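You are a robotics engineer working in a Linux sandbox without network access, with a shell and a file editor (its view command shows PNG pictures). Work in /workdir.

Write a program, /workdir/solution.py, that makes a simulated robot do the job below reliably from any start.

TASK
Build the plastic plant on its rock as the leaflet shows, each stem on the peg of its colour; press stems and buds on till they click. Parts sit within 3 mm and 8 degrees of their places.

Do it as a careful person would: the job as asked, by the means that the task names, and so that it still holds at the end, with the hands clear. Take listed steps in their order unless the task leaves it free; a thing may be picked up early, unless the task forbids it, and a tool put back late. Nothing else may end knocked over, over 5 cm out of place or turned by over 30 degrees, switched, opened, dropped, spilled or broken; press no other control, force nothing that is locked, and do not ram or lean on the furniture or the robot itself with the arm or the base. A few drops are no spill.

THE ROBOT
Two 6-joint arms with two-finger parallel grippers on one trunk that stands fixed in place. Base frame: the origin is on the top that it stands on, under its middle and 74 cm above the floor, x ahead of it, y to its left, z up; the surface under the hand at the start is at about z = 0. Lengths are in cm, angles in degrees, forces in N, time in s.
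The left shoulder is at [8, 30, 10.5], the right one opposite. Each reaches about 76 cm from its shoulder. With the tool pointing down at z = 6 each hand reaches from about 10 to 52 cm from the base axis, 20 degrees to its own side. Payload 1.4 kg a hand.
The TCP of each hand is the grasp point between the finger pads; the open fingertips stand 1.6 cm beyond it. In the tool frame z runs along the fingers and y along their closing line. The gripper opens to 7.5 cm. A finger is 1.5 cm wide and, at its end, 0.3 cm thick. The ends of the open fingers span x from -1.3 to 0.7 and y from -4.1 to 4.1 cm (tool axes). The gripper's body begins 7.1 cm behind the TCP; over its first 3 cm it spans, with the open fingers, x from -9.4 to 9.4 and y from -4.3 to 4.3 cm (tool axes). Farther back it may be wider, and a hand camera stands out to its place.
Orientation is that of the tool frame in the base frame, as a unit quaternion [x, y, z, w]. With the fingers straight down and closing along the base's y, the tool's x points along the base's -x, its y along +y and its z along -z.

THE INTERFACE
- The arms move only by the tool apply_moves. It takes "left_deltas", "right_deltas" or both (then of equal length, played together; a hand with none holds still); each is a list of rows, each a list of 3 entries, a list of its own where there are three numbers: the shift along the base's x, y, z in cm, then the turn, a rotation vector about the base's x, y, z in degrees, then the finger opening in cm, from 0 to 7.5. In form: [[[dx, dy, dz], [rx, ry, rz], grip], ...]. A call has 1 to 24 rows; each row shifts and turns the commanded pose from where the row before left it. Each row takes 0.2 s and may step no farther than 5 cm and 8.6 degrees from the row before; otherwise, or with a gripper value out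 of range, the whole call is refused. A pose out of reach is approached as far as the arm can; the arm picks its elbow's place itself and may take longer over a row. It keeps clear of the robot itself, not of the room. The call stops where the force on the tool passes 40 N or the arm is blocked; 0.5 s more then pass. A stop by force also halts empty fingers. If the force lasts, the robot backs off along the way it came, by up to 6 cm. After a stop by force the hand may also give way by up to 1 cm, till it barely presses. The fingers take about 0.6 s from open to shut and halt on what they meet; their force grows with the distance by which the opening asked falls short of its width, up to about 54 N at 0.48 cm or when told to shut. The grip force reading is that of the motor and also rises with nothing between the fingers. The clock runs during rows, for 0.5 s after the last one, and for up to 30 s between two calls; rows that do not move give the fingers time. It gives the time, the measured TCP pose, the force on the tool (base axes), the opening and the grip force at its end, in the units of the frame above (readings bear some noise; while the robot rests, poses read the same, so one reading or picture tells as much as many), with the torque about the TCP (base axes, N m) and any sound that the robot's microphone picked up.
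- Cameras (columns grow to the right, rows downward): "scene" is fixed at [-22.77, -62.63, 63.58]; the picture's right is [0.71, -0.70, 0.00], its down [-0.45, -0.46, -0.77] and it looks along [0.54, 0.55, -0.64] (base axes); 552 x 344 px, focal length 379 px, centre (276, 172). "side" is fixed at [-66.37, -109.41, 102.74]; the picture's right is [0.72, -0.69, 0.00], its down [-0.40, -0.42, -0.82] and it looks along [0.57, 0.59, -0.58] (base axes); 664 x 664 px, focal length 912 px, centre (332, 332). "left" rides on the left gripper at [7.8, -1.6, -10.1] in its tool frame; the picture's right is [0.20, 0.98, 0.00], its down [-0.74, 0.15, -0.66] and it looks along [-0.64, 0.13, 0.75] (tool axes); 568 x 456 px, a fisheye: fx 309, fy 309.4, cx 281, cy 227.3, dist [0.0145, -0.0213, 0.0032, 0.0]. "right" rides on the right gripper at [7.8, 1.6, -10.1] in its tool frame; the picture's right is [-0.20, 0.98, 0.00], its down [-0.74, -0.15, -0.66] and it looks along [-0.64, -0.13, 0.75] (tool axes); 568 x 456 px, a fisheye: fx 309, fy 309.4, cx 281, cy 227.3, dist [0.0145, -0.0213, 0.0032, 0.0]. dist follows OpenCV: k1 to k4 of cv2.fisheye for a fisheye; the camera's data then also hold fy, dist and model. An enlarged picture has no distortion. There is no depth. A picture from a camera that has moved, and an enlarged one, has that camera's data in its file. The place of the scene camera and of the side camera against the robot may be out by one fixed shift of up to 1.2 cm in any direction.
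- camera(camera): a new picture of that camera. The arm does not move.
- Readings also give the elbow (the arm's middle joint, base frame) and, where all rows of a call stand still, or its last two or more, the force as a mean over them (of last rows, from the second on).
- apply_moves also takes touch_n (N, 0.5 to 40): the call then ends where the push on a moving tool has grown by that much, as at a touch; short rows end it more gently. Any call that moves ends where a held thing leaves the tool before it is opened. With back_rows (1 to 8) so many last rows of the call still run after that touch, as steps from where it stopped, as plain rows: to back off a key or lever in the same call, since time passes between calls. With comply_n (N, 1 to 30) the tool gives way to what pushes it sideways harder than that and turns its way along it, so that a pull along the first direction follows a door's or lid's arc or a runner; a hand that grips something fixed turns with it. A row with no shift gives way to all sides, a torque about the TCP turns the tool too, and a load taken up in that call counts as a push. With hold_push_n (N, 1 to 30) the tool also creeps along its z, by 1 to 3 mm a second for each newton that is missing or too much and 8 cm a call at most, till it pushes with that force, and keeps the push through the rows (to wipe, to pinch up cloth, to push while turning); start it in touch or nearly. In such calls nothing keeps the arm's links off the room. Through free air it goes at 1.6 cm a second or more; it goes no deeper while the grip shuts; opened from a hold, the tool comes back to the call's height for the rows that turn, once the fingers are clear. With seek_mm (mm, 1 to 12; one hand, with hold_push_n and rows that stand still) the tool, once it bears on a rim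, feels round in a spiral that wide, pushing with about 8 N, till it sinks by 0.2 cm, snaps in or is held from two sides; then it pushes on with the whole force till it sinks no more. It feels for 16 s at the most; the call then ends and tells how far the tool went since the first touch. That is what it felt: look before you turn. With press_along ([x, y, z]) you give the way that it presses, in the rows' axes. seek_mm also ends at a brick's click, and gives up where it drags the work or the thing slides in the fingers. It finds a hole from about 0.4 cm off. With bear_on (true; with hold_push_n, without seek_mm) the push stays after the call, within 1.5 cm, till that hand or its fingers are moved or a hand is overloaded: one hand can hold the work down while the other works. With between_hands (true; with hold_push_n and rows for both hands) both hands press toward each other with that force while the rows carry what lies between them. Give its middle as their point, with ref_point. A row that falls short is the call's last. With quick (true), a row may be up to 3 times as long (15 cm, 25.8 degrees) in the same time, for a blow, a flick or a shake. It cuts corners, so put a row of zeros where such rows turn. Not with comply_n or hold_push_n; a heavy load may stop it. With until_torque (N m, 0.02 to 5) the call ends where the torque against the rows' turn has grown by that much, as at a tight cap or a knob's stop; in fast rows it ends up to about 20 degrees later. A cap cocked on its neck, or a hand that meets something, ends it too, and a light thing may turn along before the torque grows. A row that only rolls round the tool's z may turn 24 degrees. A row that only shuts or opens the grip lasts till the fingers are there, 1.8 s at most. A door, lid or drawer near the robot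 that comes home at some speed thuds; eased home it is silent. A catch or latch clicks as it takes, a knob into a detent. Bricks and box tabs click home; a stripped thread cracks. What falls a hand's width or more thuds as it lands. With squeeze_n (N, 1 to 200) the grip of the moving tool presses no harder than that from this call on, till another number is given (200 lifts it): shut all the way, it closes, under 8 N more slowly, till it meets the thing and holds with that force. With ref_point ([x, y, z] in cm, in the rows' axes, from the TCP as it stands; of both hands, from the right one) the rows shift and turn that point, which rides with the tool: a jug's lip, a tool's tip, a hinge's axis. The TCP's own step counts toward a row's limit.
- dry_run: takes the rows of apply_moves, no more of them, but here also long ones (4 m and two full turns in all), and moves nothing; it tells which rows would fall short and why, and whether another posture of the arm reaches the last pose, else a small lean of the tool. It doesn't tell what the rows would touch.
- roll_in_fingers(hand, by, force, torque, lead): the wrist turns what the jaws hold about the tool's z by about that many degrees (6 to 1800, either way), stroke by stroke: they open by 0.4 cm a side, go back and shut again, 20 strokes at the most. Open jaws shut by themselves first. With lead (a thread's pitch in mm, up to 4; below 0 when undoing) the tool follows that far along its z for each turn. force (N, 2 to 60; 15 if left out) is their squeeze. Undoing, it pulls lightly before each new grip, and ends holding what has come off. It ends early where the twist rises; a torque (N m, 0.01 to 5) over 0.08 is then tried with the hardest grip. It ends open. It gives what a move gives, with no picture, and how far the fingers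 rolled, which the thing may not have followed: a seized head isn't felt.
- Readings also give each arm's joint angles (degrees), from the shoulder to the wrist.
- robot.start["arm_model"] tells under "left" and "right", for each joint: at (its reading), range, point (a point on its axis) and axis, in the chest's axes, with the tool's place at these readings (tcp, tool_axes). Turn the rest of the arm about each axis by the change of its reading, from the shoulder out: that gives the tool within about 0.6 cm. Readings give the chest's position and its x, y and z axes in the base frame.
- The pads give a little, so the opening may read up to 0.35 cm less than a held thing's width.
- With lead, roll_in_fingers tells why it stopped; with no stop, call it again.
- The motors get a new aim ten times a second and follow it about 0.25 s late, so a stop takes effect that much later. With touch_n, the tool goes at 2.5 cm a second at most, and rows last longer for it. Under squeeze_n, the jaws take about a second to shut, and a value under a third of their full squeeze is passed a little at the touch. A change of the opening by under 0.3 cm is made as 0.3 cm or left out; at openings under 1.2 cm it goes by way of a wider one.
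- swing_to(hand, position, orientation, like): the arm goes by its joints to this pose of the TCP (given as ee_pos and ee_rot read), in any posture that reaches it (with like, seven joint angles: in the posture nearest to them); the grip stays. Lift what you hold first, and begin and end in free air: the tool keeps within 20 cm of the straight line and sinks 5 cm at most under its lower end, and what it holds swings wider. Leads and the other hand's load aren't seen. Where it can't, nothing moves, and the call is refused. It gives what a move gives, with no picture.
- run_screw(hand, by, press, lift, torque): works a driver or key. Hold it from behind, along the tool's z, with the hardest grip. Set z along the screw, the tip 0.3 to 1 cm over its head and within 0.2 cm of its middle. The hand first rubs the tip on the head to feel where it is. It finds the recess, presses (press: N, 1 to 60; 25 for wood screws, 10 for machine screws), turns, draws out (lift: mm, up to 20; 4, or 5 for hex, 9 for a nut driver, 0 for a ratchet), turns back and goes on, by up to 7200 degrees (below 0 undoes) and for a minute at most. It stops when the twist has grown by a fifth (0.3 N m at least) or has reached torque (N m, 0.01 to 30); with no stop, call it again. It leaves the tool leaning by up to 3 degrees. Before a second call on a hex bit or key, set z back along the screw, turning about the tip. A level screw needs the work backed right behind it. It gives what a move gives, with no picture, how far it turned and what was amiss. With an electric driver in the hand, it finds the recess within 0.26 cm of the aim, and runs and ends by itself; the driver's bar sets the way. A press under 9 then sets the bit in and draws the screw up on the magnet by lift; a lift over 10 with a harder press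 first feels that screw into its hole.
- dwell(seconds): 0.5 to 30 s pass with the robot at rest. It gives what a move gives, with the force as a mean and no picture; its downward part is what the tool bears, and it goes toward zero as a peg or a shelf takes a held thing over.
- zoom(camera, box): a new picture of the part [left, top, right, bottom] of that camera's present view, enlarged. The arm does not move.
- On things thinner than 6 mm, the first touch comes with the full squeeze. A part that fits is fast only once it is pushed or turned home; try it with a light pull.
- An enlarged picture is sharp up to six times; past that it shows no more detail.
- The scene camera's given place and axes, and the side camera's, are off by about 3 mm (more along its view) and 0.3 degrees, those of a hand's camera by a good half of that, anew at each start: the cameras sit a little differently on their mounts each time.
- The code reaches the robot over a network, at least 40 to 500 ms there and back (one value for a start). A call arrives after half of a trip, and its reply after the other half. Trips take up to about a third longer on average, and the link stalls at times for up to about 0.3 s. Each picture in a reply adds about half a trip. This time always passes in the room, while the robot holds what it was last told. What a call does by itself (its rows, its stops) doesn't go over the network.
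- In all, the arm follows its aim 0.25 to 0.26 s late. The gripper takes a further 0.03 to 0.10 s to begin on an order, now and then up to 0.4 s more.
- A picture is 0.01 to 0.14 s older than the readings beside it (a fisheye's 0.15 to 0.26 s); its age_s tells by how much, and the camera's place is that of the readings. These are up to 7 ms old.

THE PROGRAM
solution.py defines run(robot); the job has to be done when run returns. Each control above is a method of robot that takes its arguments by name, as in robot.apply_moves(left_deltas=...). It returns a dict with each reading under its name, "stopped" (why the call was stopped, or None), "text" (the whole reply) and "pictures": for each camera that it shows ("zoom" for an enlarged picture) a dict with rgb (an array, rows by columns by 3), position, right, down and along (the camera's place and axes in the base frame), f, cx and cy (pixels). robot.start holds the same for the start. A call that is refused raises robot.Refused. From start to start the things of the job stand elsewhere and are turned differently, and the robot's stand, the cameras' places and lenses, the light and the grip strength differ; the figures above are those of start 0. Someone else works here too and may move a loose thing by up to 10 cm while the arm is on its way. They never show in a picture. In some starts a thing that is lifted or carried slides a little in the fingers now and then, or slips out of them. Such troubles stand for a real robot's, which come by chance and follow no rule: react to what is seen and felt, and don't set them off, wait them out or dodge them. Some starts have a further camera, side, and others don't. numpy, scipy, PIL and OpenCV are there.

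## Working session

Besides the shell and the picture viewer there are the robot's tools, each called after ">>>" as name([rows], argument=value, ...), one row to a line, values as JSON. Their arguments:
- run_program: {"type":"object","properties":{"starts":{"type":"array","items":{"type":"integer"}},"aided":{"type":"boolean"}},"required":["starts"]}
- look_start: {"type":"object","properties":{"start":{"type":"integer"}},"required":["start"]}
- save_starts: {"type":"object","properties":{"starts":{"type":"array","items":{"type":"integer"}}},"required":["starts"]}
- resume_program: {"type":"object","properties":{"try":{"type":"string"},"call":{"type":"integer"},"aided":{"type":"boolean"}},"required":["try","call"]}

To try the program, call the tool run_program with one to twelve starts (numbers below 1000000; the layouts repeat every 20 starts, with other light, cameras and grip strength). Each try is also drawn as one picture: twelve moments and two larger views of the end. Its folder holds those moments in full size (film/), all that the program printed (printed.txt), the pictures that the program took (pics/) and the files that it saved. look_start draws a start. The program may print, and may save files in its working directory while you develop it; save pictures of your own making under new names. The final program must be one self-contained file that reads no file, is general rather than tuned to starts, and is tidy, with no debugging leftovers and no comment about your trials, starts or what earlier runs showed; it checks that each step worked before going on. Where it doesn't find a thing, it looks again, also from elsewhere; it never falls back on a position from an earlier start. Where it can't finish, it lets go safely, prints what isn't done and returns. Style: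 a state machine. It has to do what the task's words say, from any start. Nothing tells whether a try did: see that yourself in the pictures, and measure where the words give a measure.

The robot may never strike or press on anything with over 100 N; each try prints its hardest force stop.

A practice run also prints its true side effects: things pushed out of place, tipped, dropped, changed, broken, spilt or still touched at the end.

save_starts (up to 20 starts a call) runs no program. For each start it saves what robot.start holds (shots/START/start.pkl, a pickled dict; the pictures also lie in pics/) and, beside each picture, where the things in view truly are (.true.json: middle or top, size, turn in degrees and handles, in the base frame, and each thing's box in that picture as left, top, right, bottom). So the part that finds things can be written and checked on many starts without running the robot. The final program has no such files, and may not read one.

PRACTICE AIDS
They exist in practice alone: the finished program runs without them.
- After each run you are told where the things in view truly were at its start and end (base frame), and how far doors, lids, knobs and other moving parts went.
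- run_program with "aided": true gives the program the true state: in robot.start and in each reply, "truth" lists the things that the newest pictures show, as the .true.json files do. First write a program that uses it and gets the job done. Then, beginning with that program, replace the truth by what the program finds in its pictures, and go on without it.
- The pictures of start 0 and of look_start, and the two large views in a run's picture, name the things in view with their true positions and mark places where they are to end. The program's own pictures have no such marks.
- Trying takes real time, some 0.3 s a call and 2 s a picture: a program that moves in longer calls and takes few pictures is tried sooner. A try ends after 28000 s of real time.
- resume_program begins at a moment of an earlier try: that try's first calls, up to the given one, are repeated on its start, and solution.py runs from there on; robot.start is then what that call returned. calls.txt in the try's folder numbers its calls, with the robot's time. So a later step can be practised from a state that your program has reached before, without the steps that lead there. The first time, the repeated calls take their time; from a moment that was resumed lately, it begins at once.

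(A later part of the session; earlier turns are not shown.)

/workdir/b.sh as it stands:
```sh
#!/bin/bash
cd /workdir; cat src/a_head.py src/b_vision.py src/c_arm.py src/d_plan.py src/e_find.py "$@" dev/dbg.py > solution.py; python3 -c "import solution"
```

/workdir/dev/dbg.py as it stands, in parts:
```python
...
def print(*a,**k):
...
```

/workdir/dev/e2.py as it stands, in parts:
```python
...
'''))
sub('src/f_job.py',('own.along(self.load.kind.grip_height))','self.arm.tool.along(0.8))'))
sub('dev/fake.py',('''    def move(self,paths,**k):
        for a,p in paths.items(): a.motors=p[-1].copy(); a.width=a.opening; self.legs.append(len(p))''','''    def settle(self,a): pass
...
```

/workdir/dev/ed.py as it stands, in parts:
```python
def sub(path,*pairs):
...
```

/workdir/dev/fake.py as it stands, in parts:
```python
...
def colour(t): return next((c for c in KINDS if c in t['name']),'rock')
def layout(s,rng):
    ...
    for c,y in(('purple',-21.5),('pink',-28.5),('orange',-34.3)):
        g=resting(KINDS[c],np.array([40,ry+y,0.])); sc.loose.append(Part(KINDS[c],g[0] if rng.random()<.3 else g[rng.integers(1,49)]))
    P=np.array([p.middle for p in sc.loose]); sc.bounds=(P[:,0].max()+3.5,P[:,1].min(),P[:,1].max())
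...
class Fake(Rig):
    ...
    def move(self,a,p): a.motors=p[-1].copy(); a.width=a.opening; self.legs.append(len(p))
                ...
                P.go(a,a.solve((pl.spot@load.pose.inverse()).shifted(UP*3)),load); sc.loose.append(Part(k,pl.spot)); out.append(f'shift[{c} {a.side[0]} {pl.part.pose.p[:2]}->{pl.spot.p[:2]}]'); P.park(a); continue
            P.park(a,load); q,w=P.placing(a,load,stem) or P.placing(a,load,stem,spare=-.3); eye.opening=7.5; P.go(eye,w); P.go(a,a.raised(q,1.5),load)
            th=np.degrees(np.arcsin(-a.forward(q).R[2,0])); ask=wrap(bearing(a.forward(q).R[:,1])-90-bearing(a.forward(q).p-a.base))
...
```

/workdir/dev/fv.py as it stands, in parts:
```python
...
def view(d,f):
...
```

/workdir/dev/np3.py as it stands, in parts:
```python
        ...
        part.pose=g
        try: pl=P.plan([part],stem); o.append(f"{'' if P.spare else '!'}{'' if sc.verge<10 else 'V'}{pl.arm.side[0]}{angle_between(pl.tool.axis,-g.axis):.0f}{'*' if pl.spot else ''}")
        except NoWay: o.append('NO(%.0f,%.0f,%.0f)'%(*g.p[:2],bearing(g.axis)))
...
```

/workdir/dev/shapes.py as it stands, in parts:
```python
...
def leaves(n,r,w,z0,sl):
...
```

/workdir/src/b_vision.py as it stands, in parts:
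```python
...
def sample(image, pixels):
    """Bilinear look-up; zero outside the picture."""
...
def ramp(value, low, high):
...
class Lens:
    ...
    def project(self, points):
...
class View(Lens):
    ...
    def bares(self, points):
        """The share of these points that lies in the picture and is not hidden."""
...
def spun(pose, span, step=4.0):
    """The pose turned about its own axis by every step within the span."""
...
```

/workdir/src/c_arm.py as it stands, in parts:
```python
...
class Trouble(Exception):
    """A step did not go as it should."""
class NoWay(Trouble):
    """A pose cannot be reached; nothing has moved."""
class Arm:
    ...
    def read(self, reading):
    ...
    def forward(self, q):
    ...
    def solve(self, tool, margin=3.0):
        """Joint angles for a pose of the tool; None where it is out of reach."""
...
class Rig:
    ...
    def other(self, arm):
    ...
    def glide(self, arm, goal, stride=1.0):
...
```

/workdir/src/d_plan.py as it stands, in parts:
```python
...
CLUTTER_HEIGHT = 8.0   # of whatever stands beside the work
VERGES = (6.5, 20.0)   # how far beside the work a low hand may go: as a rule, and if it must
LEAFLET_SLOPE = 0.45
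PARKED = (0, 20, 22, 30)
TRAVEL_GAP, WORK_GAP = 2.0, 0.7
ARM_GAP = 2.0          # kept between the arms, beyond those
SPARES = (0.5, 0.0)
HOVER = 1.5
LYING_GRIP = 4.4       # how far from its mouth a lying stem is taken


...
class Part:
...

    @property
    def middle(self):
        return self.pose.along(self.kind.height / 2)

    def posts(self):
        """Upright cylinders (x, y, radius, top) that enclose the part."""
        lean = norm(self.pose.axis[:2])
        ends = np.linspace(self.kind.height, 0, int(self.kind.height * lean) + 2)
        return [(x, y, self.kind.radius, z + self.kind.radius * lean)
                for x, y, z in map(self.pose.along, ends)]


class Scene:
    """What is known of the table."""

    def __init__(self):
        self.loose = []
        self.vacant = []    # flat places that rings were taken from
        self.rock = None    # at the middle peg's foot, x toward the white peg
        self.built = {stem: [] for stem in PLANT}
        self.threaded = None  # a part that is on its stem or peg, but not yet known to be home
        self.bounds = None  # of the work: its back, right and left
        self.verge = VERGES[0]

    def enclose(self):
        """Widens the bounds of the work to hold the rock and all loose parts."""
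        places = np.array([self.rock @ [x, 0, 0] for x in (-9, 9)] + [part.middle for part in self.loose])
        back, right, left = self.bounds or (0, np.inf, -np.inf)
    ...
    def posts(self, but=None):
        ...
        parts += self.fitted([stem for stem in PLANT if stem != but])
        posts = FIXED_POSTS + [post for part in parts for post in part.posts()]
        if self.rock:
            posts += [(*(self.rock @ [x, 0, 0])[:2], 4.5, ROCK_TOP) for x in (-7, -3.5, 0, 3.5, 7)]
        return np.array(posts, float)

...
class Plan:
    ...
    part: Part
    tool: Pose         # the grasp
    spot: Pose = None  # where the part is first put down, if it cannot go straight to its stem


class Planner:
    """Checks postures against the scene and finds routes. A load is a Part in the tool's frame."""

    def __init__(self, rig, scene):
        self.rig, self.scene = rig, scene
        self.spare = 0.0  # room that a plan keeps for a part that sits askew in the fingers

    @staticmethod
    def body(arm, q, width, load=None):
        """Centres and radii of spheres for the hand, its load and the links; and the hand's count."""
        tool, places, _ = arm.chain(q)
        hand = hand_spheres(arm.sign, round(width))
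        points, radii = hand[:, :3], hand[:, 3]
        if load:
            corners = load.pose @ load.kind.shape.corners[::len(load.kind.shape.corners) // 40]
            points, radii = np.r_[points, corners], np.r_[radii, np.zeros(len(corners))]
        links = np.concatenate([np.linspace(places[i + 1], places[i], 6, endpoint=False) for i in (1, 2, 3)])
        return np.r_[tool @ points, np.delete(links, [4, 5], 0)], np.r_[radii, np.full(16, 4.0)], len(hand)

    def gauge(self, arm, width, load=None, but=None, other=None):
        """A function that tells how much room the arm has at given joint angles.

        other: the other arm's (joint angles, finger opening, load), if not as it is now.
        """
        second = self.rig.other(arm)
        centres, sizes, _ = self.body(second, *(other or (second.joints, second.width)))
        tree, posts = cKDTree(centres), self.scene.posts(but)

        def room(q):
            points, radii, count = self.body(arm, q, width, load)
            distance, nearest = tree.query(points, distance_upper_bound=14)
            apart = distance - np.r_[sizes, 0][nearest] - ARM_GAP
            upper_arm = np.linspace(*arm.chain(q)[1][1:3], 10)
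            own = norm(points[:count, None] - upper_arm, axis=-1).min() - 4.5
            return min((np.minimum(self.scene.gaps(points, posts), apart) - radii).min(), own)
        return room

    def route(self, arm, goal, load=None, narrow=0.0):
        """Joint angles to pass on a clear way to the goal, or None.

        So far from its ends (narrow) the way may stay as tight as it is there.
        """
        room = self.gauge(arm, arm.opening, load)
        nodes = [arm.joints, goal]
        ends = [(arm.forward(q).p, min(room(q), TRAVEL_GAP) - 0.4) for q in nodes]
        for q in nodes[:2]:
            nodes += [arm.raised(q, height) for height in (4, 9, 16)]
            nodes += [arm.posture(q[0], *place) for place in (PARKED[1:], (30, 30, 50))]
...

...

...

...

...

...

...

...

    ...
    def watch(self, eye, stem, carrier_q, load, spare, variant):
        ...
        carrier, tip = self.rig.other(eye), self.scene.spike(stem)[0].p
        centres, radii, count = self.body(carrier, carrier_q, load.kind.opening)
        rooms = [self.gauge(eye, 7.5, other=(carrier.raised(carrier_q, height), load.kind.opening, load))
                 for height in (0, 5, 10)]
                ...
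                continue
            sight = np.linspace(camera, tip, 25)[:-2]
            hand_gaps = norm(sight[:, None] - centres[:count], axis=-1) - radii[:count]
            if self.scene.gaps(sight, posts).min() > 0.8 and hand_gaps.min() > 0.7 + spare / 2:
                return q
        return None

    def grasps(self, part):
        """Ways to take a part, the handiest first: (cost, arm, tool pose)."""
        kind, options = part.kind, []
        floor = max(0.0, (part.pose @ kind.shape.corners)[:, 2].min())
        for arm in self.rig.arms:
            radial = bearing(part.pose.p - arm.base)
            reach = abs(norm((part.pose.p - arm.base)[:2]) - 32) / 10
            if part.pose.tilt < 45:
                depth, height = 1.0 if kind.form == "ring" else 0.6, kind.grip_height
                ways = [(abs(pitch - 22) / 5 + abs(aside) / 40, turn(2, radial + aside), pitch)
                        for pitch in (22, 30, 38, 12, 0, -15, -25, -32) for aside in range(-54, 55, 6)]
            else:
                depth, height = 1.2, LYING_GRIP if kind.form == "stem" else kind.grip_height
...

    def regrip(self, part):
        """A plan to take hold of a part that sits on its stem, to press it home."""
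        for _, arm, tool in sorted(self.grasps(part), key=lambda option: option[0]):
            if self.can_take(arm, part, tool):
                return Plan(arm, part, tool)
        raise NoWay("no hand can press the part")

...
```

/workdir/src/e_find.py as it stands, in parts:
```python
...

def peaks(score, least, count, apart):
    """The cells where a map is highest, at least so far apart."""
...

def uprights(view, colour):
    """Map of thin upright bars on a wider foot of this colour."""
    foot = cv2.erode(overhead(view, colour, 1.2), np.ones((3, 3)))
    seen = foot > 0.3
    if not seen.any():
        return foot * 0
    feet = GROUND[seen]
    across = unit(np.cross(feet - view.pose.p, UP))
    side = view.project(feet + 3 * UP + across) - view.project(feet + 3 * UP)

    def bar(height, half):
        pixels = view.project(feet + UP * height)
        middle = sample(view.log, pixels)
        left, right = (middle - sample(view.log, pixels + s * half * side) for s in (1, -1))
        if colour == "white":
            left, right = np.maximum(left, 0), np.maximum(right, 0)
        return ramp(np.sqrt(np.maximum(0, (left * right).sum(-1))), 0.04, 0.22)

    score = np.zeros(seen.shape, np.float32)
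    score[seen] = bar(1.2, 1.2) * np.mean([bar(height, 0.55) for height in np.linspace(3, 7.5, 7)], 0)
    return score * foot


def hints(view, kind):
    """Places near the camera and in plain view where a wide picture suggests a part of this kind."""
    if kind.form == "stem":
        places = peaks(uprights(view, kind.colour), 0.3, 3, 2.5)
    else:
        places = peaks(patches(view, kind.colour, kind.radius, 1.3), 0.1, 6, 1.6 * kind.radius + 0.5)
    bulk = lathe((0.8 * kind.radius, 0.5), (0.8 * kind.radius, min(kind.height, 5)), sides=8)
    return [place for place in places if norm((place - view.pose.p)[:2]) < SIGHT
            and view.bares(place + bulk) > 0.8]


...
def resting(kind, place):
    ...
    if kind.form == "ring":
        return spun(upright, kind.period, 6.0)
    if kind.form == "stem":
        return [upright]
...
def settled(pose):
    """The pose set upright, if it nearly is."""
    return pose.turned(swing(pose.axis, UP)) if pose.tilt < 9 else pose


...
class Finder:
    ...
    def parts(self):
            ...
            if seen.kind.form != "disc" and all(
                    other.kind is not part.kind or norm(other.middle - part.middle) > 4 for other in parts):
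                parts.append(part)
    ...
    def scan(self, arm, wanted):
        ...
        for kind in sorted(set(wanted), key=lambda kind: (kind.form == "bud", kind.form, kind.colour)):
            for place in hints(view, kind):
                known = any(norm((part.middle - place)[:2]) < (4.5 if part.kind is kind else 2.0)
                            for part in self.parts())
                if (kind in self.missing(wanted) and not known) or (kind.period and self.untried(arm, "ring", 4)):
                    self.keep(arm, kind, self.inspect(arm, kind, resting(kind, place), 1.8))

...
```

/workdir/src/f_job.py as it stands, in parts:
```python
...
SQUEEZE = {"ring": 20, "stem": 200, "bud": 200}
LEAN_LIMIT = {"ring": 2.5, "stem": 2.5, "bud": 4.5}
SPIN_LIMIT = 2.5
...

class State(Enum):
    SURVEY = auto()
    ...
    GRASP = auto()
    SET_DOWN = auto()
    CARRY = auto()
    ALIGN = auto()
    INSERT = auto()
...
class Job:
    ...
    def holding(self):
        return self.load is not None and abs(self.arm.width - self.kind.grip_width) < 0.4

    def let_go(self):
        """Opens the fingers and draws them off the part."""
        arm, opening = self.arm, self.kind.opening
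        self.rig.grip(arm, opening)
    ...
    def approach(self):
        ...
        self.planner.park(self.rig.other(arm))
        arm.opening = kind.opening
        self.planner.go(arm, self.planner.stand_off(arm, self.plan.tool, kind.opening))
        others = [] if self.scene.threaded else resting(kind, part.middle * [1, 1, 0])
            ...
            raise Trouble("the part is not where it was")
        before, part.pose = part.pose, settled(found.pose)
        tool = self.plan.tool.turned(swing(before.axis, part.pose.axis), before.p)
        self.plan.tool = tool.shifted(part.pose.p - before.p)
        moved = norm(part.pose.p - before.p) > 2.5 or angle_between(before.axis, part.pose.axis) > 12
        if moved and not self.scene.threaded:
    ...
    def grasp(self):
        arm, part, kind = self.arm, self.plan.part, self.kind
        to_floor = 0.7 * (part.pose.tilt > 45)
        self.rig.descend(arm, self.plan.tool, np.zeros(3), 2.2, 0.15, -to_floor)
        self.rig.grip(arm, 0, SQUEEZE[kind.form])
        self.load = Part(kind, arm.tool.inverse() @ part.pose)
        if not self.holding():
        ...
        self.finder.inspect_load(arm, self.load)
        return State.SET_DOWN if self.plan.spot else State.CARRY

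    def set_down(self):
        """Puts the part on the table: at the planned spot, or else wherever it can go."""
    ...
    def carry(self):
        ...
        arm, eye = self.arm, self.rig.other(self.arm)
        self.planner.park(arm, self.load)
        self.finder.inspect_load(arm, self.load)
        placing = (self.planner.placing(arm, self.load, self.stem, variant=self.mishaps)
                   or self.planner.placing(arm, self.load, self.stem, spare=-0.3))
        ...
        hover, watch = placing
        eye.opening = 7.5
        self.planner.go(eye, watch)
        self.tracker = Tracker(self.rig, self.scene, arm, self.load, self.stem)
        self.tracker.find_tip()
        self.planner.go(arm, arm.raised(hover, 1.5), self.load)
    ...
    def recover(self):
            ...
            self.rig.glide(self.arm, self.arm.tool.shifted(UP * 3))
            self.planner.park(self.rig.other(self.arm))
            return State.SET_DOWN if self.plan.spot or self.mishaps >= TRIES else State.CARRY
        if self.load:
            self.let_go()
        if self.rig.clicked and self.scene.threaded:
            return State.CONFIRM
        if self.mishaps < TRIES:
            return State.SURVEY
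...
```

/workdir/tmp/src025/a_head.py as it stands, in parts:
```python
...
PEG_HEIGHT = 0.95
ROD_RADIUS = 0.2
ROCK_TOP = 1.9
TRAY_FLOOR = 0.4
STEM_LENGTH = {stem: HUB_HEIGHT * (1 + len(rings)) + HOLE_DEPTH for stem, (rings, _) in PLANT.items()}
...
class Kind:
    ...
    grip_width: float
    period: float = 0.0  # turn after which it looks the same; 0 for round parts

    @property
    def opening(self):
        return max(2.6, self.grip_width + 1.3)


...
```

View /workdir/tmp/m.png

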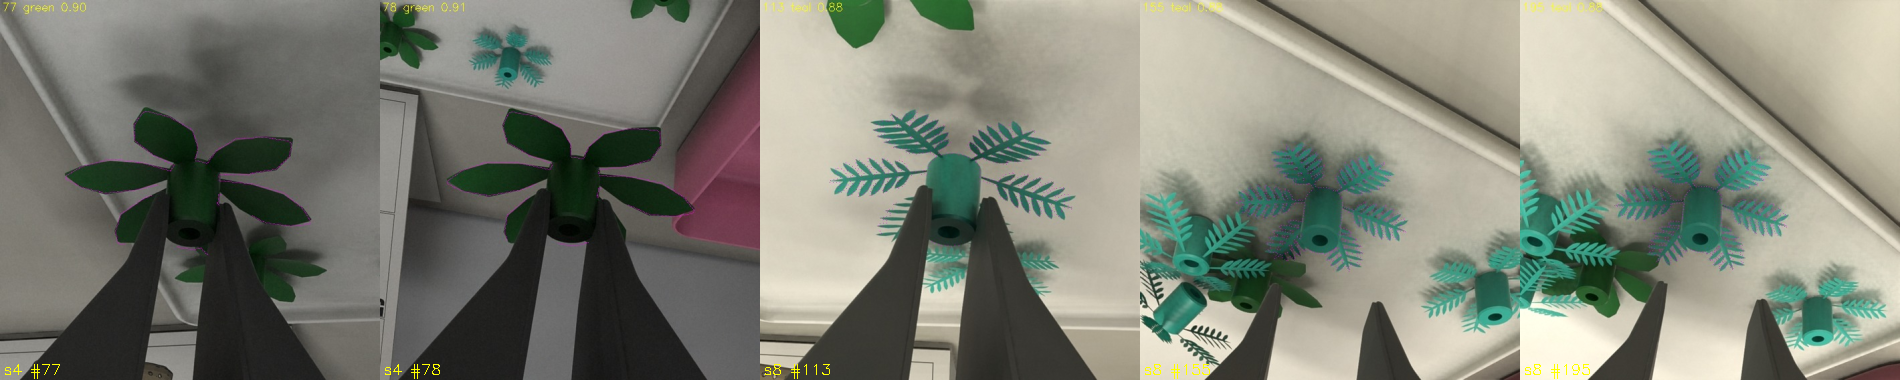

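```bash
cd /workdir/dev; cat > e4.py <<'E'
from ed import sub
import re
sub('src/a_head.py',
('''    period: float = 0.0  # turn after which it looks the same; 0 for round parts

    @property
    def opening(self):
        return max(2.6, self.grip_width + 1.3)
''','''    period: float = 0.0  # turn after which it looks the same; 0 for round parts

    @property
    def opening(self):
        return max(2.6, self.grip_width + 1.3)
'''),
('ROD_RADIUS = 0.2\n','ROD_RADIUS = 0.2\nLEAF_TIPS = 0.78   # their height on the hub\n'))
s=open('/workdir/src/d_plan.py').read()
a=s.index('    def grasps(self, part):'); b=s.index('    def regrip(self, part):')
s=s[:a]+'''    @staticmethod
    def ways(part, radial):
        """Ways to take a part from the bearing radial: (cost, the tool's orientation,
        the point on the part's axis that the fingers meet, how far beyond the TCP it is)."""
        kind, pose = part.kind, part.pose
        onto = swing(UP, pose.axis)
        if part.standing:
            return [(abs(pitch - 22) / 5 + abs(aside) / 40, onto @ leaning(radial + aside, pitch),
                     kind.grip_height, 1.0 if kind.period else 0.6)
                    for pitch in (22, 30, 38, 12, 0, -15, -25, -32) for aside in range(-108, 109, 6)]
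        if part.upturned:
            onto = swing(-UP, pose.axis)
            headings = bearing(onto.T @ pose.R[:, 0]) + 90 + np.arange(0, 360, kind.period)
            return [(abs(pitch - 20) / 10 + abs(wrap(heading - radial)) / 40,
                     onto @ leaning(heading, pitch), LEAF_TIPS, 1.1)
                    for pitch in (20, 30, 10, 0, -15) for heading in {*headings % 360, *(headings + 180) % 360}]
        heights = [kind.grip_height] if kind.form != "stem" else [2.9, 4.4, kind.height - 1.5]
        return [(abs(pitch) / 20 + 5 * (pitch < 0),
                 onto @ leaning(bearing(pose.axis) + 180 * (pitch < 0), abs(pitch)), height, 1.2)
                for pitch in (58, 68, 78, 88, 100, 115, 130, -65, -85, -100, -115) for height in heights]

    def grasps(self, part, arms=None):
        """Plans to take a part, the handiest first."""
        floor = max(0.0, (part.pose @ part.kind.shape.corners)[:, 2].min())
        plans = []
        for arm in arms or self.rig.arms:
            way = (part.pose.p - arm.base)[:2]
            for cost, R, height, depth in self.ways(part, bearing(way)):
                tool = Pose(part.pose.along(height) - R @ [0.05, 0, depth], R)
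                tool = tool.shifted(UP * max(0, floor + 0.45 - (tool @ FINGERTIPS)[:, 2].min()))
                if arm.solve(tool) is not None:
                    plans.append(Plan(arm, part, tool, cost + abs(norm(way) - 32) / 10))
        return sorted(plans, key=lambda plan: plan.cost)

    def can_take(self, arm, part, tool):
        return (self.fits(arm, tool, part.opening, but=part) is not None
                and arm.solve(tool.shifted(UP * 3)) is not None
                and self.stand_off(arm, tool, part.opening) is not None)

    def takes(self, part):
        """Those of the grasps that are clear."""
        return (plan for plan in self.grasps(part) if self.can_take(plan.arm, part, plan.tool))

    def direct(self, parts, stem):
        """The best plan that takes one of these parts straight to the stem, or None."""
        def cost(plan):
            askew = abs(self.placings(plan.arm, plan.load, stem)[0][0]) if plan.part.kind.period else 0
            return plan.cost + askew / 15 + norm((self.scene.spike(stem)[0].p - plan.arm.base)[:2]) / 10

        for plan in sorted((plan for part in parts if not part.upturned for plan in self.grasps(part)), key=cost):
            if (self.can_take(plan.arm, plan.part, plan.tool)
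                    and self.placing(plan.arm, plan.load, stem, 25.0, self.spare)):
                return plan
        return None

    def set_downs(self, arm, part, load):
        """Poses in which the arm can put a part down, standing or lying as before, the nearest first."""
        kind, posts = part.kind, self.scene.posts(part)
        axis = UP if part.standing else -UP if part.upturned else unit(part.pose.axis * [1, 1, 0])
        level = part.pose.turned(swing(part.pose.axis, axis), part.middle)
        foot = np.r_[part.middle[:2], (level @ kind.shape.corners)[:, 2].min()]
        places = sorted(self.scene.free_places(), key=lambda place: norm(place - foot)) + [foot]
        for place, angle in product(places, (0, 30, -30, 60, -60, 90, -90, 120, -120, 150, -150)):
            pose = level.turned(turn(2, angle), part.middle).shifted(place - foot)
            spine = np.linspace(pose.p, pose.along(kind.height), 8)
            room = self.scene.gaps(np.c_[spine[:, :2], np.full(8, 1.4)], posts).min()
            if room > min(kind.radius + 0.7, 1.5) and self.can_take(arm, part, pose @ load.pose.inverse()):
                yield pose

    def by_table(self, parts, stem):
        """A plan that first puts one of these parts where it can be taken properly, or None."""
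        for part in (part for part in parts if part.standing or part.kind.form == "bud"):
            for plan in islice(self.takes(part), 3):
                for plan.spot in self.set_downs(plan.arm, part, plan.load):
                    if self.direct([Part(part.kind, plan.spot)], stem):
                        return plan
        return None

    def by_hands(self, parts, stem):
        """A plan that passes one of these parts, which is not upright, to the other hand; or None."""
        for part in (part for part in parts if not part.standing):
            for plan in islice(self.takes(part), 8):
                if self.hand_over(plan.arm, plan.load, part.grip_width, stem):
                    plan.passed = True
                    return plan
        return None

    def hand_over(self, giver, load, width, stem):
        """Joint angles at which one hand holds its load upright for the other to take,
        those from which the other comes, and its plan; or None."""
        taker, opening = self.rig.other(giver), load.kind.opening
        offers = [Pose(place, leaning(bearing(place - giver.base), pitch) @ turn(2, roll))
                  for place in OFFER_PLACES for pitch in range(60, 131, 10) for roll in (0, 50, -50, 100, -100)]
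        for tool in sorted(offers, key=lambda tool: (tool @ load.pose).tilt // 15):
            part, offer = Part(load.kind, tool @ load.pose), self.fits(giver, tool, width, load, spare=0.5)
            if offer is None or not part.standing:
                continue
            room = self.gauge(taker, opening, other=(offer, width))
            for plan in self.grasps(part, [taker])[:120:3]:
                grasp, above = taker.solve(plan.tool, 8.0), taker.solve(plan.tool.shifted(UP * 4.5), 6.0)
                if (grasp is not None and above is not None and room(grasp) > FINGER_GAP - ARM_GAP
                        and room(above) > 0 and room(grasp, 16) > 0):
                    return offer, above, plan
        return None

    def plan(self, parts, stem):
        for self.scene.verge, self.spare, self.scene.brush in LEEWAYS:
            plan = self.direct(parts, stem) or self.by_table(parts, stem) or self.by_hands(parts, stem)
            if plan:
                return plan
        raise NoWay("no hand can take the part")

'''+s[b:]
open('/workdir/src/d_plan.py','w').write(s)
sub('src/d_plan.py',
(' and room(grasp, 16) > 0',''),
('''VERGES = (6.5, 20.0)   # how far beside the work a low hand may go: as a rule, and if it must
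''',''),
('SPARES = (0.5, 0.0)\n',''),
('LYING_GRIP = 4.4       # how far from its mouth a lying stem is taken\n','''OFFER_PLACES = np.array([[x, y, 27.0] for x in (30, 24) for y in (0, 7, -7)])  # for a hand-over
# From the most careful to the boldest: how far beside the work a low hand may go, the room kept
# for a part that sits askew in the fingers, how far the hand may reach in among leaves and rock.
LEEWAYS = [(6.5, 0.5, 0), (6.5, 0, 0), (20, 0.5, 0), (20, 0, 0), (20, 0, 1.2)]
'''),
('ARM_GAP = 2.0          # kept between the arms, beyond those\n','ARM_GAP = 2.0          # kept between the arms, beyond those\nFINGER_GAP = 0.7       # kept between the hands where both hold one part\n'),
('''    def posts(self):
        """Upright cylinders (x, y, radius, top) that enclose the part."""
        lean = norm(self.pose.axis[:2])
        ends = np.linspace(self.kind.height, 0, int(self.kind.height * lean) + 2)
        return [(x, y, self.kind.radius, z + self.kind.radius * lean)
                for x, y, z in map(self.pose.along, ends)]
''','''    @property
    def standing(self):
        return self.pose.tilt < (70 if self.kind.form == "ring" else 45)

    @property
    def upturned(self):
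        """Such a ring can only be taken by the tips of its leaves."""
        return self.kind.form == "ring" and self.pose.tilt > 125

    @property
    def grip_width(self):
        return 2 * self.kind.radius if self.upturned else self.kind.grip_width

    @property
    def opening(self):
        return self.grip_width + 1.3 if self.upturned else self.kind.opening

    def posts(self, brush):
        """Upright cylinders (x, y, radius, top) that enclose the part, but for its leaves' ends."""
        lean, radius = norm(self.pose.axis[:2]), self.kind.radius
        ends = np.linspace(self.kind.height, 0, int(self.kind.height * lean) + 2)
        posts = [(x, y, radius, z + radius * lean) for x, y, z in map(self.pose.along, ends)]
        if brush and self.kind.form == "ring":
            return [(x, y, r, z) for post in posts for x, y, _, top in [post]
                    for r, z in ((1.0, top), (radius - brush / 2, top - brush))]
        return posts
'''),
('        self.verge = VERGES[0]\n','        self.verge, _, self.brush = LEEWAYS[0]\n'),
('for post in part.posts()]','for post in part.posts(self.brush)]'),
('[(*(self.rock @ [x, 0, 0])[:2], 4.5, ROCK_TOP) for x in (-7, -3.5, 0, 3.5, 7)]','[(*(self.rock @ [x, 0, 0])[:2], 4.5 - self.brush, ROCK_TOP - self.brush / 2)\n                      for x in (-7, -3.5, 0, 3.5, 7)]'),
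('''    tool: Pose         # the grasp
    spot: Pose = None  # where the part is first put down, if it cannot go straight to its stem
''','''    tool: Pose            # the grasp
    cost: float
    spot: Pose = None     # where the part is first put down, if it cannot go straight to its stem
    passed: bool = False  # whether it first goes to the other hand

    @property
    def load(self):
        return Part(self.part.kind, self.tool.inverse() @ self.part.pose)
'''),
('''        for _, arm, tool in sorted(self.grasps(part), key=lambda option: option[0]):
            if self.can_take(arm, part, tool):
                return Plan(arm, part, tool)
''','''        for plan in self.takes(part):
            return plan
'''),
('''        centres, radii, count = self.body(carrier, carrier_q, load.kind.opening)
        rooms''','''        rooms'''),
('''            sight = np.linspace(camera, tip, 25)[:-2]
            hand_gaps = norm(sight[:, None] - centres[:count], axis=-1) - radii[:count]
            if self.scene.gaps(sight, posts).min() > 0.8 and hand_gaps.min() > 0.7 + spare / 2:
                return q
        return None
''','''            sight = np.linspace(camera, tip, 25)[:-2]
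            if (self.scene.gaps(sight, posts).min() > 0.8
                    and self.beside(sight, carrier, carrier_q, load.kind.opening) > 0.7 + spare / 2):
                return q
        return None

    def beside(self, sight, arm, q, width, load=None):
        """How far an arm stays from the points of a line of sight."""
        centres, radii, _ = self.body(arm, q, width, load)
        return (norm(sight[:, None] - centres, axis=-1) - radii).min()

    def hinders(self, arm, load, watch, stem):
        """Whether the arm, where it is, keeps the other one from its post or from seeing the tip."""
        eye = self.rig.other(arm)
        sight = np.linspace(eye.forward(watch) @ eye.mount.p, self.scene.spike(stem)[0].p, 25)
        return (self.gauge(eye, 7.5, other=(arm.joints, arm.width, load))(watch) < TRAVEL_GAP + 1
                or self.beside(sight, arm, arm.joints, arm.width, load) < 3.0 or self.route(eye, watch) is None)
'''))
sub('src/e_find.py',
('''def uprights(view, colour):
    """Map of thin upright bars on a wider foot of this colour."""
    foot = cv2.erode(overhead(view, colour, 1.2), np.ones((3, 3)))
    seen = foot > 0.3
    if not seen.any():
        return foot * 0
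    feet = GROUND[seen]
    across = unit(np.cross(feet - view.pose.p, UP))
    side = view.project(feet + 3 * UP + across) - view.project(feet + 3 * UP)

    def bar(height, half):
        pixels = view.project(feet + UP * height)
        middle = sample(view.log, pixels)
        left, right = (middle - sample(view.log, pixels + s * half * side) for s in (1, -1))
        if colour == "white":
            left, right = np.maximum(left, 0), np.maximum(right, 0)
        return ramp(np.sqrt(np.maximum(0, (left * right).sum(-1))), 0.04, 0.22)

    score = np.zeros(seen.shape, np.float32)
    score[seen] = bar(1.2, 1.2) * np.mean([bar(height, 0.55) for height in np.linspace(3, 7.5, 7)], 0)
    return score * foot


def hints(view, kind):
    """Places near the camera and in plain view where a wide picture suggests a part of this kind."""
    if kind.form == "stem":
        places = peaks(uprights(view, kind.colour), 0.3, 3, 2.5)
    else:
        places = peaks(patches(view, kind.colour, kind.radius, 1.3), 0.1, 6, 1.6 * kind.radius + 0.5)
    bulk = lathe((0.8 * kind.radius, 0.5), (0.8 * kind.radius, min(kind.height, 5)), sides=8)
    return [place for place in places if norm((place - view.pose.p)[:2]) < SIGHT
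            and view.bares(place + bulk) > 0.8]
''','''def bars(view, colour, axis):
    """Map of the sockets of stems that point along this axis: thin bars with a thick end."""
    def bar(points, half):
        across = unit(np.cross(points - view.pose.p, axis)) * half
        middle = sample(view.log, view.project(points))
        left, right = (middle - sample(view.log, view.project(points + s * across)) for s in (1, -1))
        if colour == "white":
            left, right = np.maximum(left, 0), np.maximum(right, 0)
        return ramp(np.sqrt(np.maximum(0, (left * right).sum(-1))), 0.04, 0.22)

    score, sockets = cv2.erode(overhead(view, colour, 1.1), np.ones((3, 3))), GROUND + 1.1 * UP
    for measure in (lambda points: bar(points, 1.2),
                    lambda points: np.mean([bar(points + axis * d, 0.55) for d in np.linspace(1.9, 6.2, 7)], 0)):
        seen = score > 0.25
        if seen.any():
            score[seen] *= measure(sockets[seen])
    return score


def hints(view, kind, fallen):
    """What a wide picture suggests of parts of this kind, near the camera and in plain view:
    a list of likely poses for each. fallen: whether to look for lying stems too."""
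    if kind.form == "stem":
        axes = [UP] + [turn(2, yaw)[:, 0] for yaw in range(0, 360, 6) if fallen]
        maps = np.array([bars(view, kind.colour, axis) for axis in axes])
        found = [(place, axes[maps[(slice(None), *cell_of(place))].argmax()])
                 for place in peaks(maps.max(0), 0.3, 3, 2.5)]
        guesses = [[Pose(place + 1.1 * UP - 0.7 * axis, swing(UP, axis))] for place, axis in found]
    else:
        guesses = [resting(kind, place) for place in
                   peaks(patches(view, kind.colour, kind.radius, 1.3), 0.1, 6, 1.6 * kind.radius + 0.5)]
    bulk = lathe((0.8 * kind.radius, 0.1), (0.8 * kind.radius, min(kind.height, 4.6)), sides=8)
    return [poses for poses in guesses if norm((poses[0].p - view.pose.p)[:2]) < SIGHT
            and view.bares(poses[0] @ bulk) > 0.8]
'''),
('''def peaks(score''','''def cell_of(place):
    return np.round((place - GROUND[0, 0])[:2] / CELL).astype(int)[::-1]


def peaks(score'''),
('''        return spun(upright, kind.period, 6.0)
''','''        upturned = Pose(upright.along(kind.height), turn(0, 180))
        return spun(upright, kind.period, 6.0) + spun(upturned, kind.period, 6.0)
'''),
('''    """The pose set upright, if it nearly is."""
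    return pose.turned(swing(pose.axis, UP)) if pose.tilt < 9 else pose
''','''    """The pose set upright or upside down, if it nearly is."""
    return pose if 9 < pose.tilt < 171 else pose.turned(swing(pose.axis, UP * np.sign(pose.axis[2])))
'''),
('''            for place in hints(view, kind):
                known = any(norm((part.middle - place)[:2]) < (4.5 if part.kind is kind else 2.0)
                            for part in self.parts())
''','''            for guesses in hints(view, kind, self.calibrated and kind in self.missing(wanted)):
                known = any(norm((part.middle - guesses[0].p)[:2]) < (3.0 if part.kind is kind else 1.5)
                            for part in self.parts())
'''),
('self.inspect(arm, kind, resting(kind, place), 1.8)','self.inspect(arm, kind, guesses, 1.8)'),
('norm(other.middle - part.middle) > 4 for','norm(other.middle - part.middle) > 3 for'),
)
sub('src/f_job.py',
('    SET_DOWN = auto()\n','    SET_DOWN = auto()\n    HAND_OVER = auto()\n'),
('''        return self.load is not None and abs(self.arm.width - self.kind.grip_width) < 0.4
''','''        return self.load is not None and grips(self.arm, self.plan.part)

    def onward(self):
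        """The state that the plan has next for a part in the hand."""
        return State.HAND_OVER if self.plan.passed else State.SET_DOWN if self.plan.spot else State.CARRY
'''),
('''class State(Enum):''','''def grips(arm, part):
    """Whether the fingers stand as far apart as they should on this part."""
    return abs(arm.width - part.grip_width) < (1.5 if part.upturned else 0.4)


class State(Enum):'''),
('arm, opening = self.arm, self.kind.opening','arm, opening = self.arm, self.plan.part.opening'),
('''        arm.opening = kind.opening
        self.planner.go(arm, self.planner.stand_off(arm, self.plan.tool, kind.opening))''','''        arm.opening = part.opening
        self.planner.go(arm, self.planner.stand_off(arm, self.plan.tool, part.opening))'''),
('''        to_floor = 0.7 * (part.pose.tilt > 45)
        self.rig.descend(arm, self.plan.tool, np.zeros(3), 2.2, 0.15, -to_floor)
        self.rig.grip(arm, 0, SQUEEZE[kind.form])
''','''        self.rig.descend(arm, self.plan.tool, np.zeros(3), 2.2, 0.15, 0.0 if part.standing else -0.8)
        self.rig.grip(arm, 0, LEAF_SQUEEZE if part.upturned else SQUEEZE[kind.form])
'''),
('''        return State.SET_DOWN if self.plan.spot else State.CARRY

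    def set_down''','''        return self.onward()

    def hand_over(self):
        """Holds the part up, the right way round, and takes it with the other hand."""
        giver, taker, kind = self.arm, self.rig.other(self.arm), self.kind
        meeting = self.planner.hand_over(giver, self.load, giver.width, self.stem)
        if meeting is None:
            self.mishaps += 1
            return State.SET_DOWN
        offer, above, plan = meeting
        self.planner.go(giver, offer, self.load)
        self.finder.inspect_load(giver, self.load)
        taker.opening = kind.opening
        self.planner.go(taker, above)
        found = self.finder.inspect(taker, kind, [giver.tool @ self.load.pose], 2.0)
        note("offer %.2f" % found.quality, found.pose.p - plan.part.pose.p, "tilt %.0f" % found.pose.tilt, angle_between(found.pose.axis, plan.part.pose.axis))
        if found.quality < 0.55:
            raise Trouble("the other hand does not see the part")
        plan.follow(found.pose)
        self.rig.descend(taker, plan.tool, np.zeros(3), 2.2, 0.15)
        self.rig.grip(taker, 0, SQUEEZE[kind.form])
        if not grips(taker, plan.part):
            self.rig.grip(taker, kind.opening)
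            self.rig.move(taker, [above])
            raise Trouble("the other hand did not close on the part")
        self.rig.grip(giver, min(7.5, giver.width + 2.0))
        self.plan, self.load = plan, Part(kind, taker.tool.inverse() @ found.pose)
        self.rig.glide(giver, giver.tool.shifted(-5 * giver.tool.axis))
        self.planner.park(giver)
        self.finder.inspect_load(taker, self.load)
        return State.CARRY

    def set_down'''),
('''        before, part.pose = part.pose, settled(found.pose)
        tool = self.plan.tool.turned(swing(before.axis, part.pose.axis), before.p)
        self.plan.tool = tool.shifted(part.pose.p - before.p)
''','''        before = part.pose
        self.plan.follow(settled(found.pose))
'''),
('''        self.planner.park(arm, self.load)
        self.finder.inspect_load(arm, self.load)
        placing =''','''        placing ='''),
('''        eye.opening = 7.5
''','''        eye.opening = 7.5
        if self.planner.hinders(arm, self.load, watch, self.stem):
            self.planner.park(arm, self.load)
'''),
('''            self.planner.park(self.rig.other(self.arm))
            return State.SET_DOWN if self.plan.spot or self.mishaps >= TRIES else State.CARRY
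''','''            self.planner.park(self.rig.other(self.arm))
            if self.mishaps >= TRIES:
                return State.SET_DOWN
            self.planner.park(self.arm, self.load)
            self.finder.inspect_load(self.arm, self.load)
            return self.onward()
'''),
('LEAN_LIMIT =','LEAF_SQUEEZE = 8\nLEAN_LIMIT ='),
)
sub('src/d_plan.py',('''        return Part(self.part.kind, self.tool.inverse() @ self.part.pose)
''','''        return Part(self.part.kind, self.tool.inverse() @ self.part.pose)

    def follow(self, pose):
        """Moves the grasp along to where the part is now seen."""
        before, self.part.pose = self.part.pose, pose
        matrix = swing(before.axis, pose.axis)
        if self.part.upturned:
            spin = wrap(bearing(pose.R.T @ matrix @ before.R[:, 0]), self.part.kind.period)
            matrix = rotation(-spin * pose.axis) @ matrix
        self.tool = self.tool.turned(matrix, before.p).shifted(pose.p - before.p)
'''))
sub('dev/fake.py',('g[rng.integers(1,49)]','g[rng.integers(1,49)]'),('P.park(a,load); q,w=P.placing(a,load,stem) or P.placing(a,load,stem,spare=-.3); eye.opening=7.5;','q,w=P.placing(a,load,stem) or P.placing(a,load,stem,spare=-.3); eye.opening=7.5; h=P.hinders(a,load,w,stem); h and (P.park(a,load),out.append("H"));'))
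sub('dev/np3.py',("{'*' if pl.spot else ''}","{'*' if pl.spot else 'H' if pl.passed else ''}{'B' if sc.brush else ''}"))
E
python3 e4.py && ../b.sh src/f_job.py && cat > np4.py <<'E'
# dropped rings at random places
from fake import *
for s in map(int,sys.argv[1:]):
  class R: start=pickle.load(open(f'/workdir/shots/{s%20}/start.pkl','rb'))
  rng=np.random.default_rng(s); rig=Fake(R); rig.legs=[]; sc=layout(s,rng); P=Planner(rig,sc)
  for a in rig.arms: P.park(a)
  for i,(stem,c) in enumerate(STEPS[:-3]):
    ps=[p for p in sc.loose if p.kind.colour==c]
    if not ps: sc.built[stem].append(KINDS[c]); continue
    part=ps[0]
    if i in (4,9,12,16):
      for flip in (0,1):
        o=[]; t=time.time()
        while len(o)<8:
            g=Pose([rng.uniform(18,48),sc.rock.p[1]+rng.uniform(-22,22),.2+1.8*flip],turn(2,rng.uniform(0,360))@turn(1,180*flip))
            if sc.gaps(np.r_[g.p[:2],1.4][None],sc.posts(part)).min()<1: continue
            part.pose=g
            try: pl=P.plan([part],stem); o.append(f"{'' if P.spare else '!'}{'' if sc.verge<10 else 'V'}{pl.arm.side[0]}{angle_between(pl.tool.axis,-UP):.0f}{'*' if pl.spot else 'H' if pl.passed else ''}{'B' if sc.brush else ''}")
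            except NoWay: o.append('NO(%.0f,%.0f)'%(g.p[0],g.p[1]-sc.rock.p[1]))
            sc.brush=0
        print(s,c,flip,round(time.time()-t),*o,flush=True)
    sc.loose.remove(part); sc.built[stem].append(KINDS[c])
E
(timeout 500 python3 np4.py 8 > ../tmp/a.txt 2>&1 &  (timeout 200 python3 fake.py 0 2 6 ; timeout 300 python3 np3.py 8) > ../tmp/b.txt 2>&1; wait); cat ../tmp/a.txt; cut -c1-700 ../tmp/b.txt
```

```text
8 green 0 9 l22 l22 r30 l38 l22 r30 l22 !Vl38B
8 green 1 63 NO(39,-11) NO(21,5) NO(22,-11) NO(20,9) NO(23,-14) NO(23,-1) NO(40,-8) NO(41,21)
8 teal 0 1 r22 l22 l22 l22 l38 l22 l30 l22
8 teal 1 24 NO(38,10) NO(40,-3) NO(41,-19) NO(24,20) NO(43,-6) NO(29,14) NO(46,14) NO(28,-10)
8 red 0 15 !Vr38B l22 l22 l22 !Vl15*B l22 l22 l22
8 red 1 72 NO(21,1) l15H NO(46,0) NO(44,4) NO(33,21) NO(20,-19) l15H NO(20,-15)
8 yellow 0 4 l38 l38 l38 l15* r22 l22 r22 r22
8 yellow 1 73 NO(24,-12) NO(47,-3) NO(36,20) NO(41,16) NO(19,16) NO(46,-7) NO(45,-19) NO(42,15)
0 11 s legs [ 0 86 17  3  1] whR22/-4d27s15 blR22/3d27s15 brR22/-3d27s15 H grR22/-1d30s30 grL22/-2d30s30 H grR22/3d30s30 grL30/-3d30s30 teL22/4d30s30 teL22/-1d30s30 teL30/3d30s30 teL30/10d27s26 reR22/-1d30s30 reR22/-1d30s30 reR22/-0d30s30 yeR22/-2d30s30 yeR22/1d30s30 yeR22/-2d30s30 orR22/-4d27s15 shift[purple r [ 38.4 -29.5]->[ 32.2 -32.7]] puR78/-12d24s15 piR22/-2d24s15
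2 13 s legs [ 0 87 21  3] whR22/-3d27s15 blR22/-3d27s15 H brR22/0d27s15 grL22/-4d30s26 grL22/1d30s30 grL22/-4d30s30 grL22/1d30s30 teL22/-1d30s30 teL22/0d30s30 teL22/-3d30s30 teL22/-4d30s30 reR22/-1d30s30 H reL22/1d30s30 shift[red r [ 15.5 -33.1]->[ 33.7 -22.7]] reR22/-1d30s30 yeR22/0d30s30 yeR30/-4d30s30 yeR22/-0d30s30 shift[orange r [ 38.9 -31.2]->[ 32.3 -30.3]] H orR88/2d24s15 puR30/-3d24s15 piR22/4d27s15
6 13 s legs [ 0 80 42  1] H whL22/-5d27s15 H blL38/-2d27s15 H brL22/2d27s15 grL22/5d30s30 grL22/3d33s30 grL22/-3d30s26 grL22/-6d30s26 teL22/2d33s30 teL22/-1d33s30 teL22/1d30s26 teL22/2d30s26 H reL22/6d30s30 H reL22/-4d33s30 H reL30/-6d30s26 H yeL22/10d30s30 H yeL22/-3d33s30 H yeL22/-0d30s26 shift[orange r [ 38.9 -11.2]->[ 32.3 -11.1]] H orR78/-2d24s15 shift[purple l [38.4  0.5]->[32.4 -3.5]] H puL68/1d27s15 shift[pink l [40.8 -5.1]->[34.5 -1.4]] H piL78/17d24s15
8 white 146 r58 NO(16,-3,87) NO(21,-18,70) NO(40,-6,92) !Vr130HB NO(25,-8,-138) NO(27,4,80) !r68 l130H NO(41,-25,-16)
```

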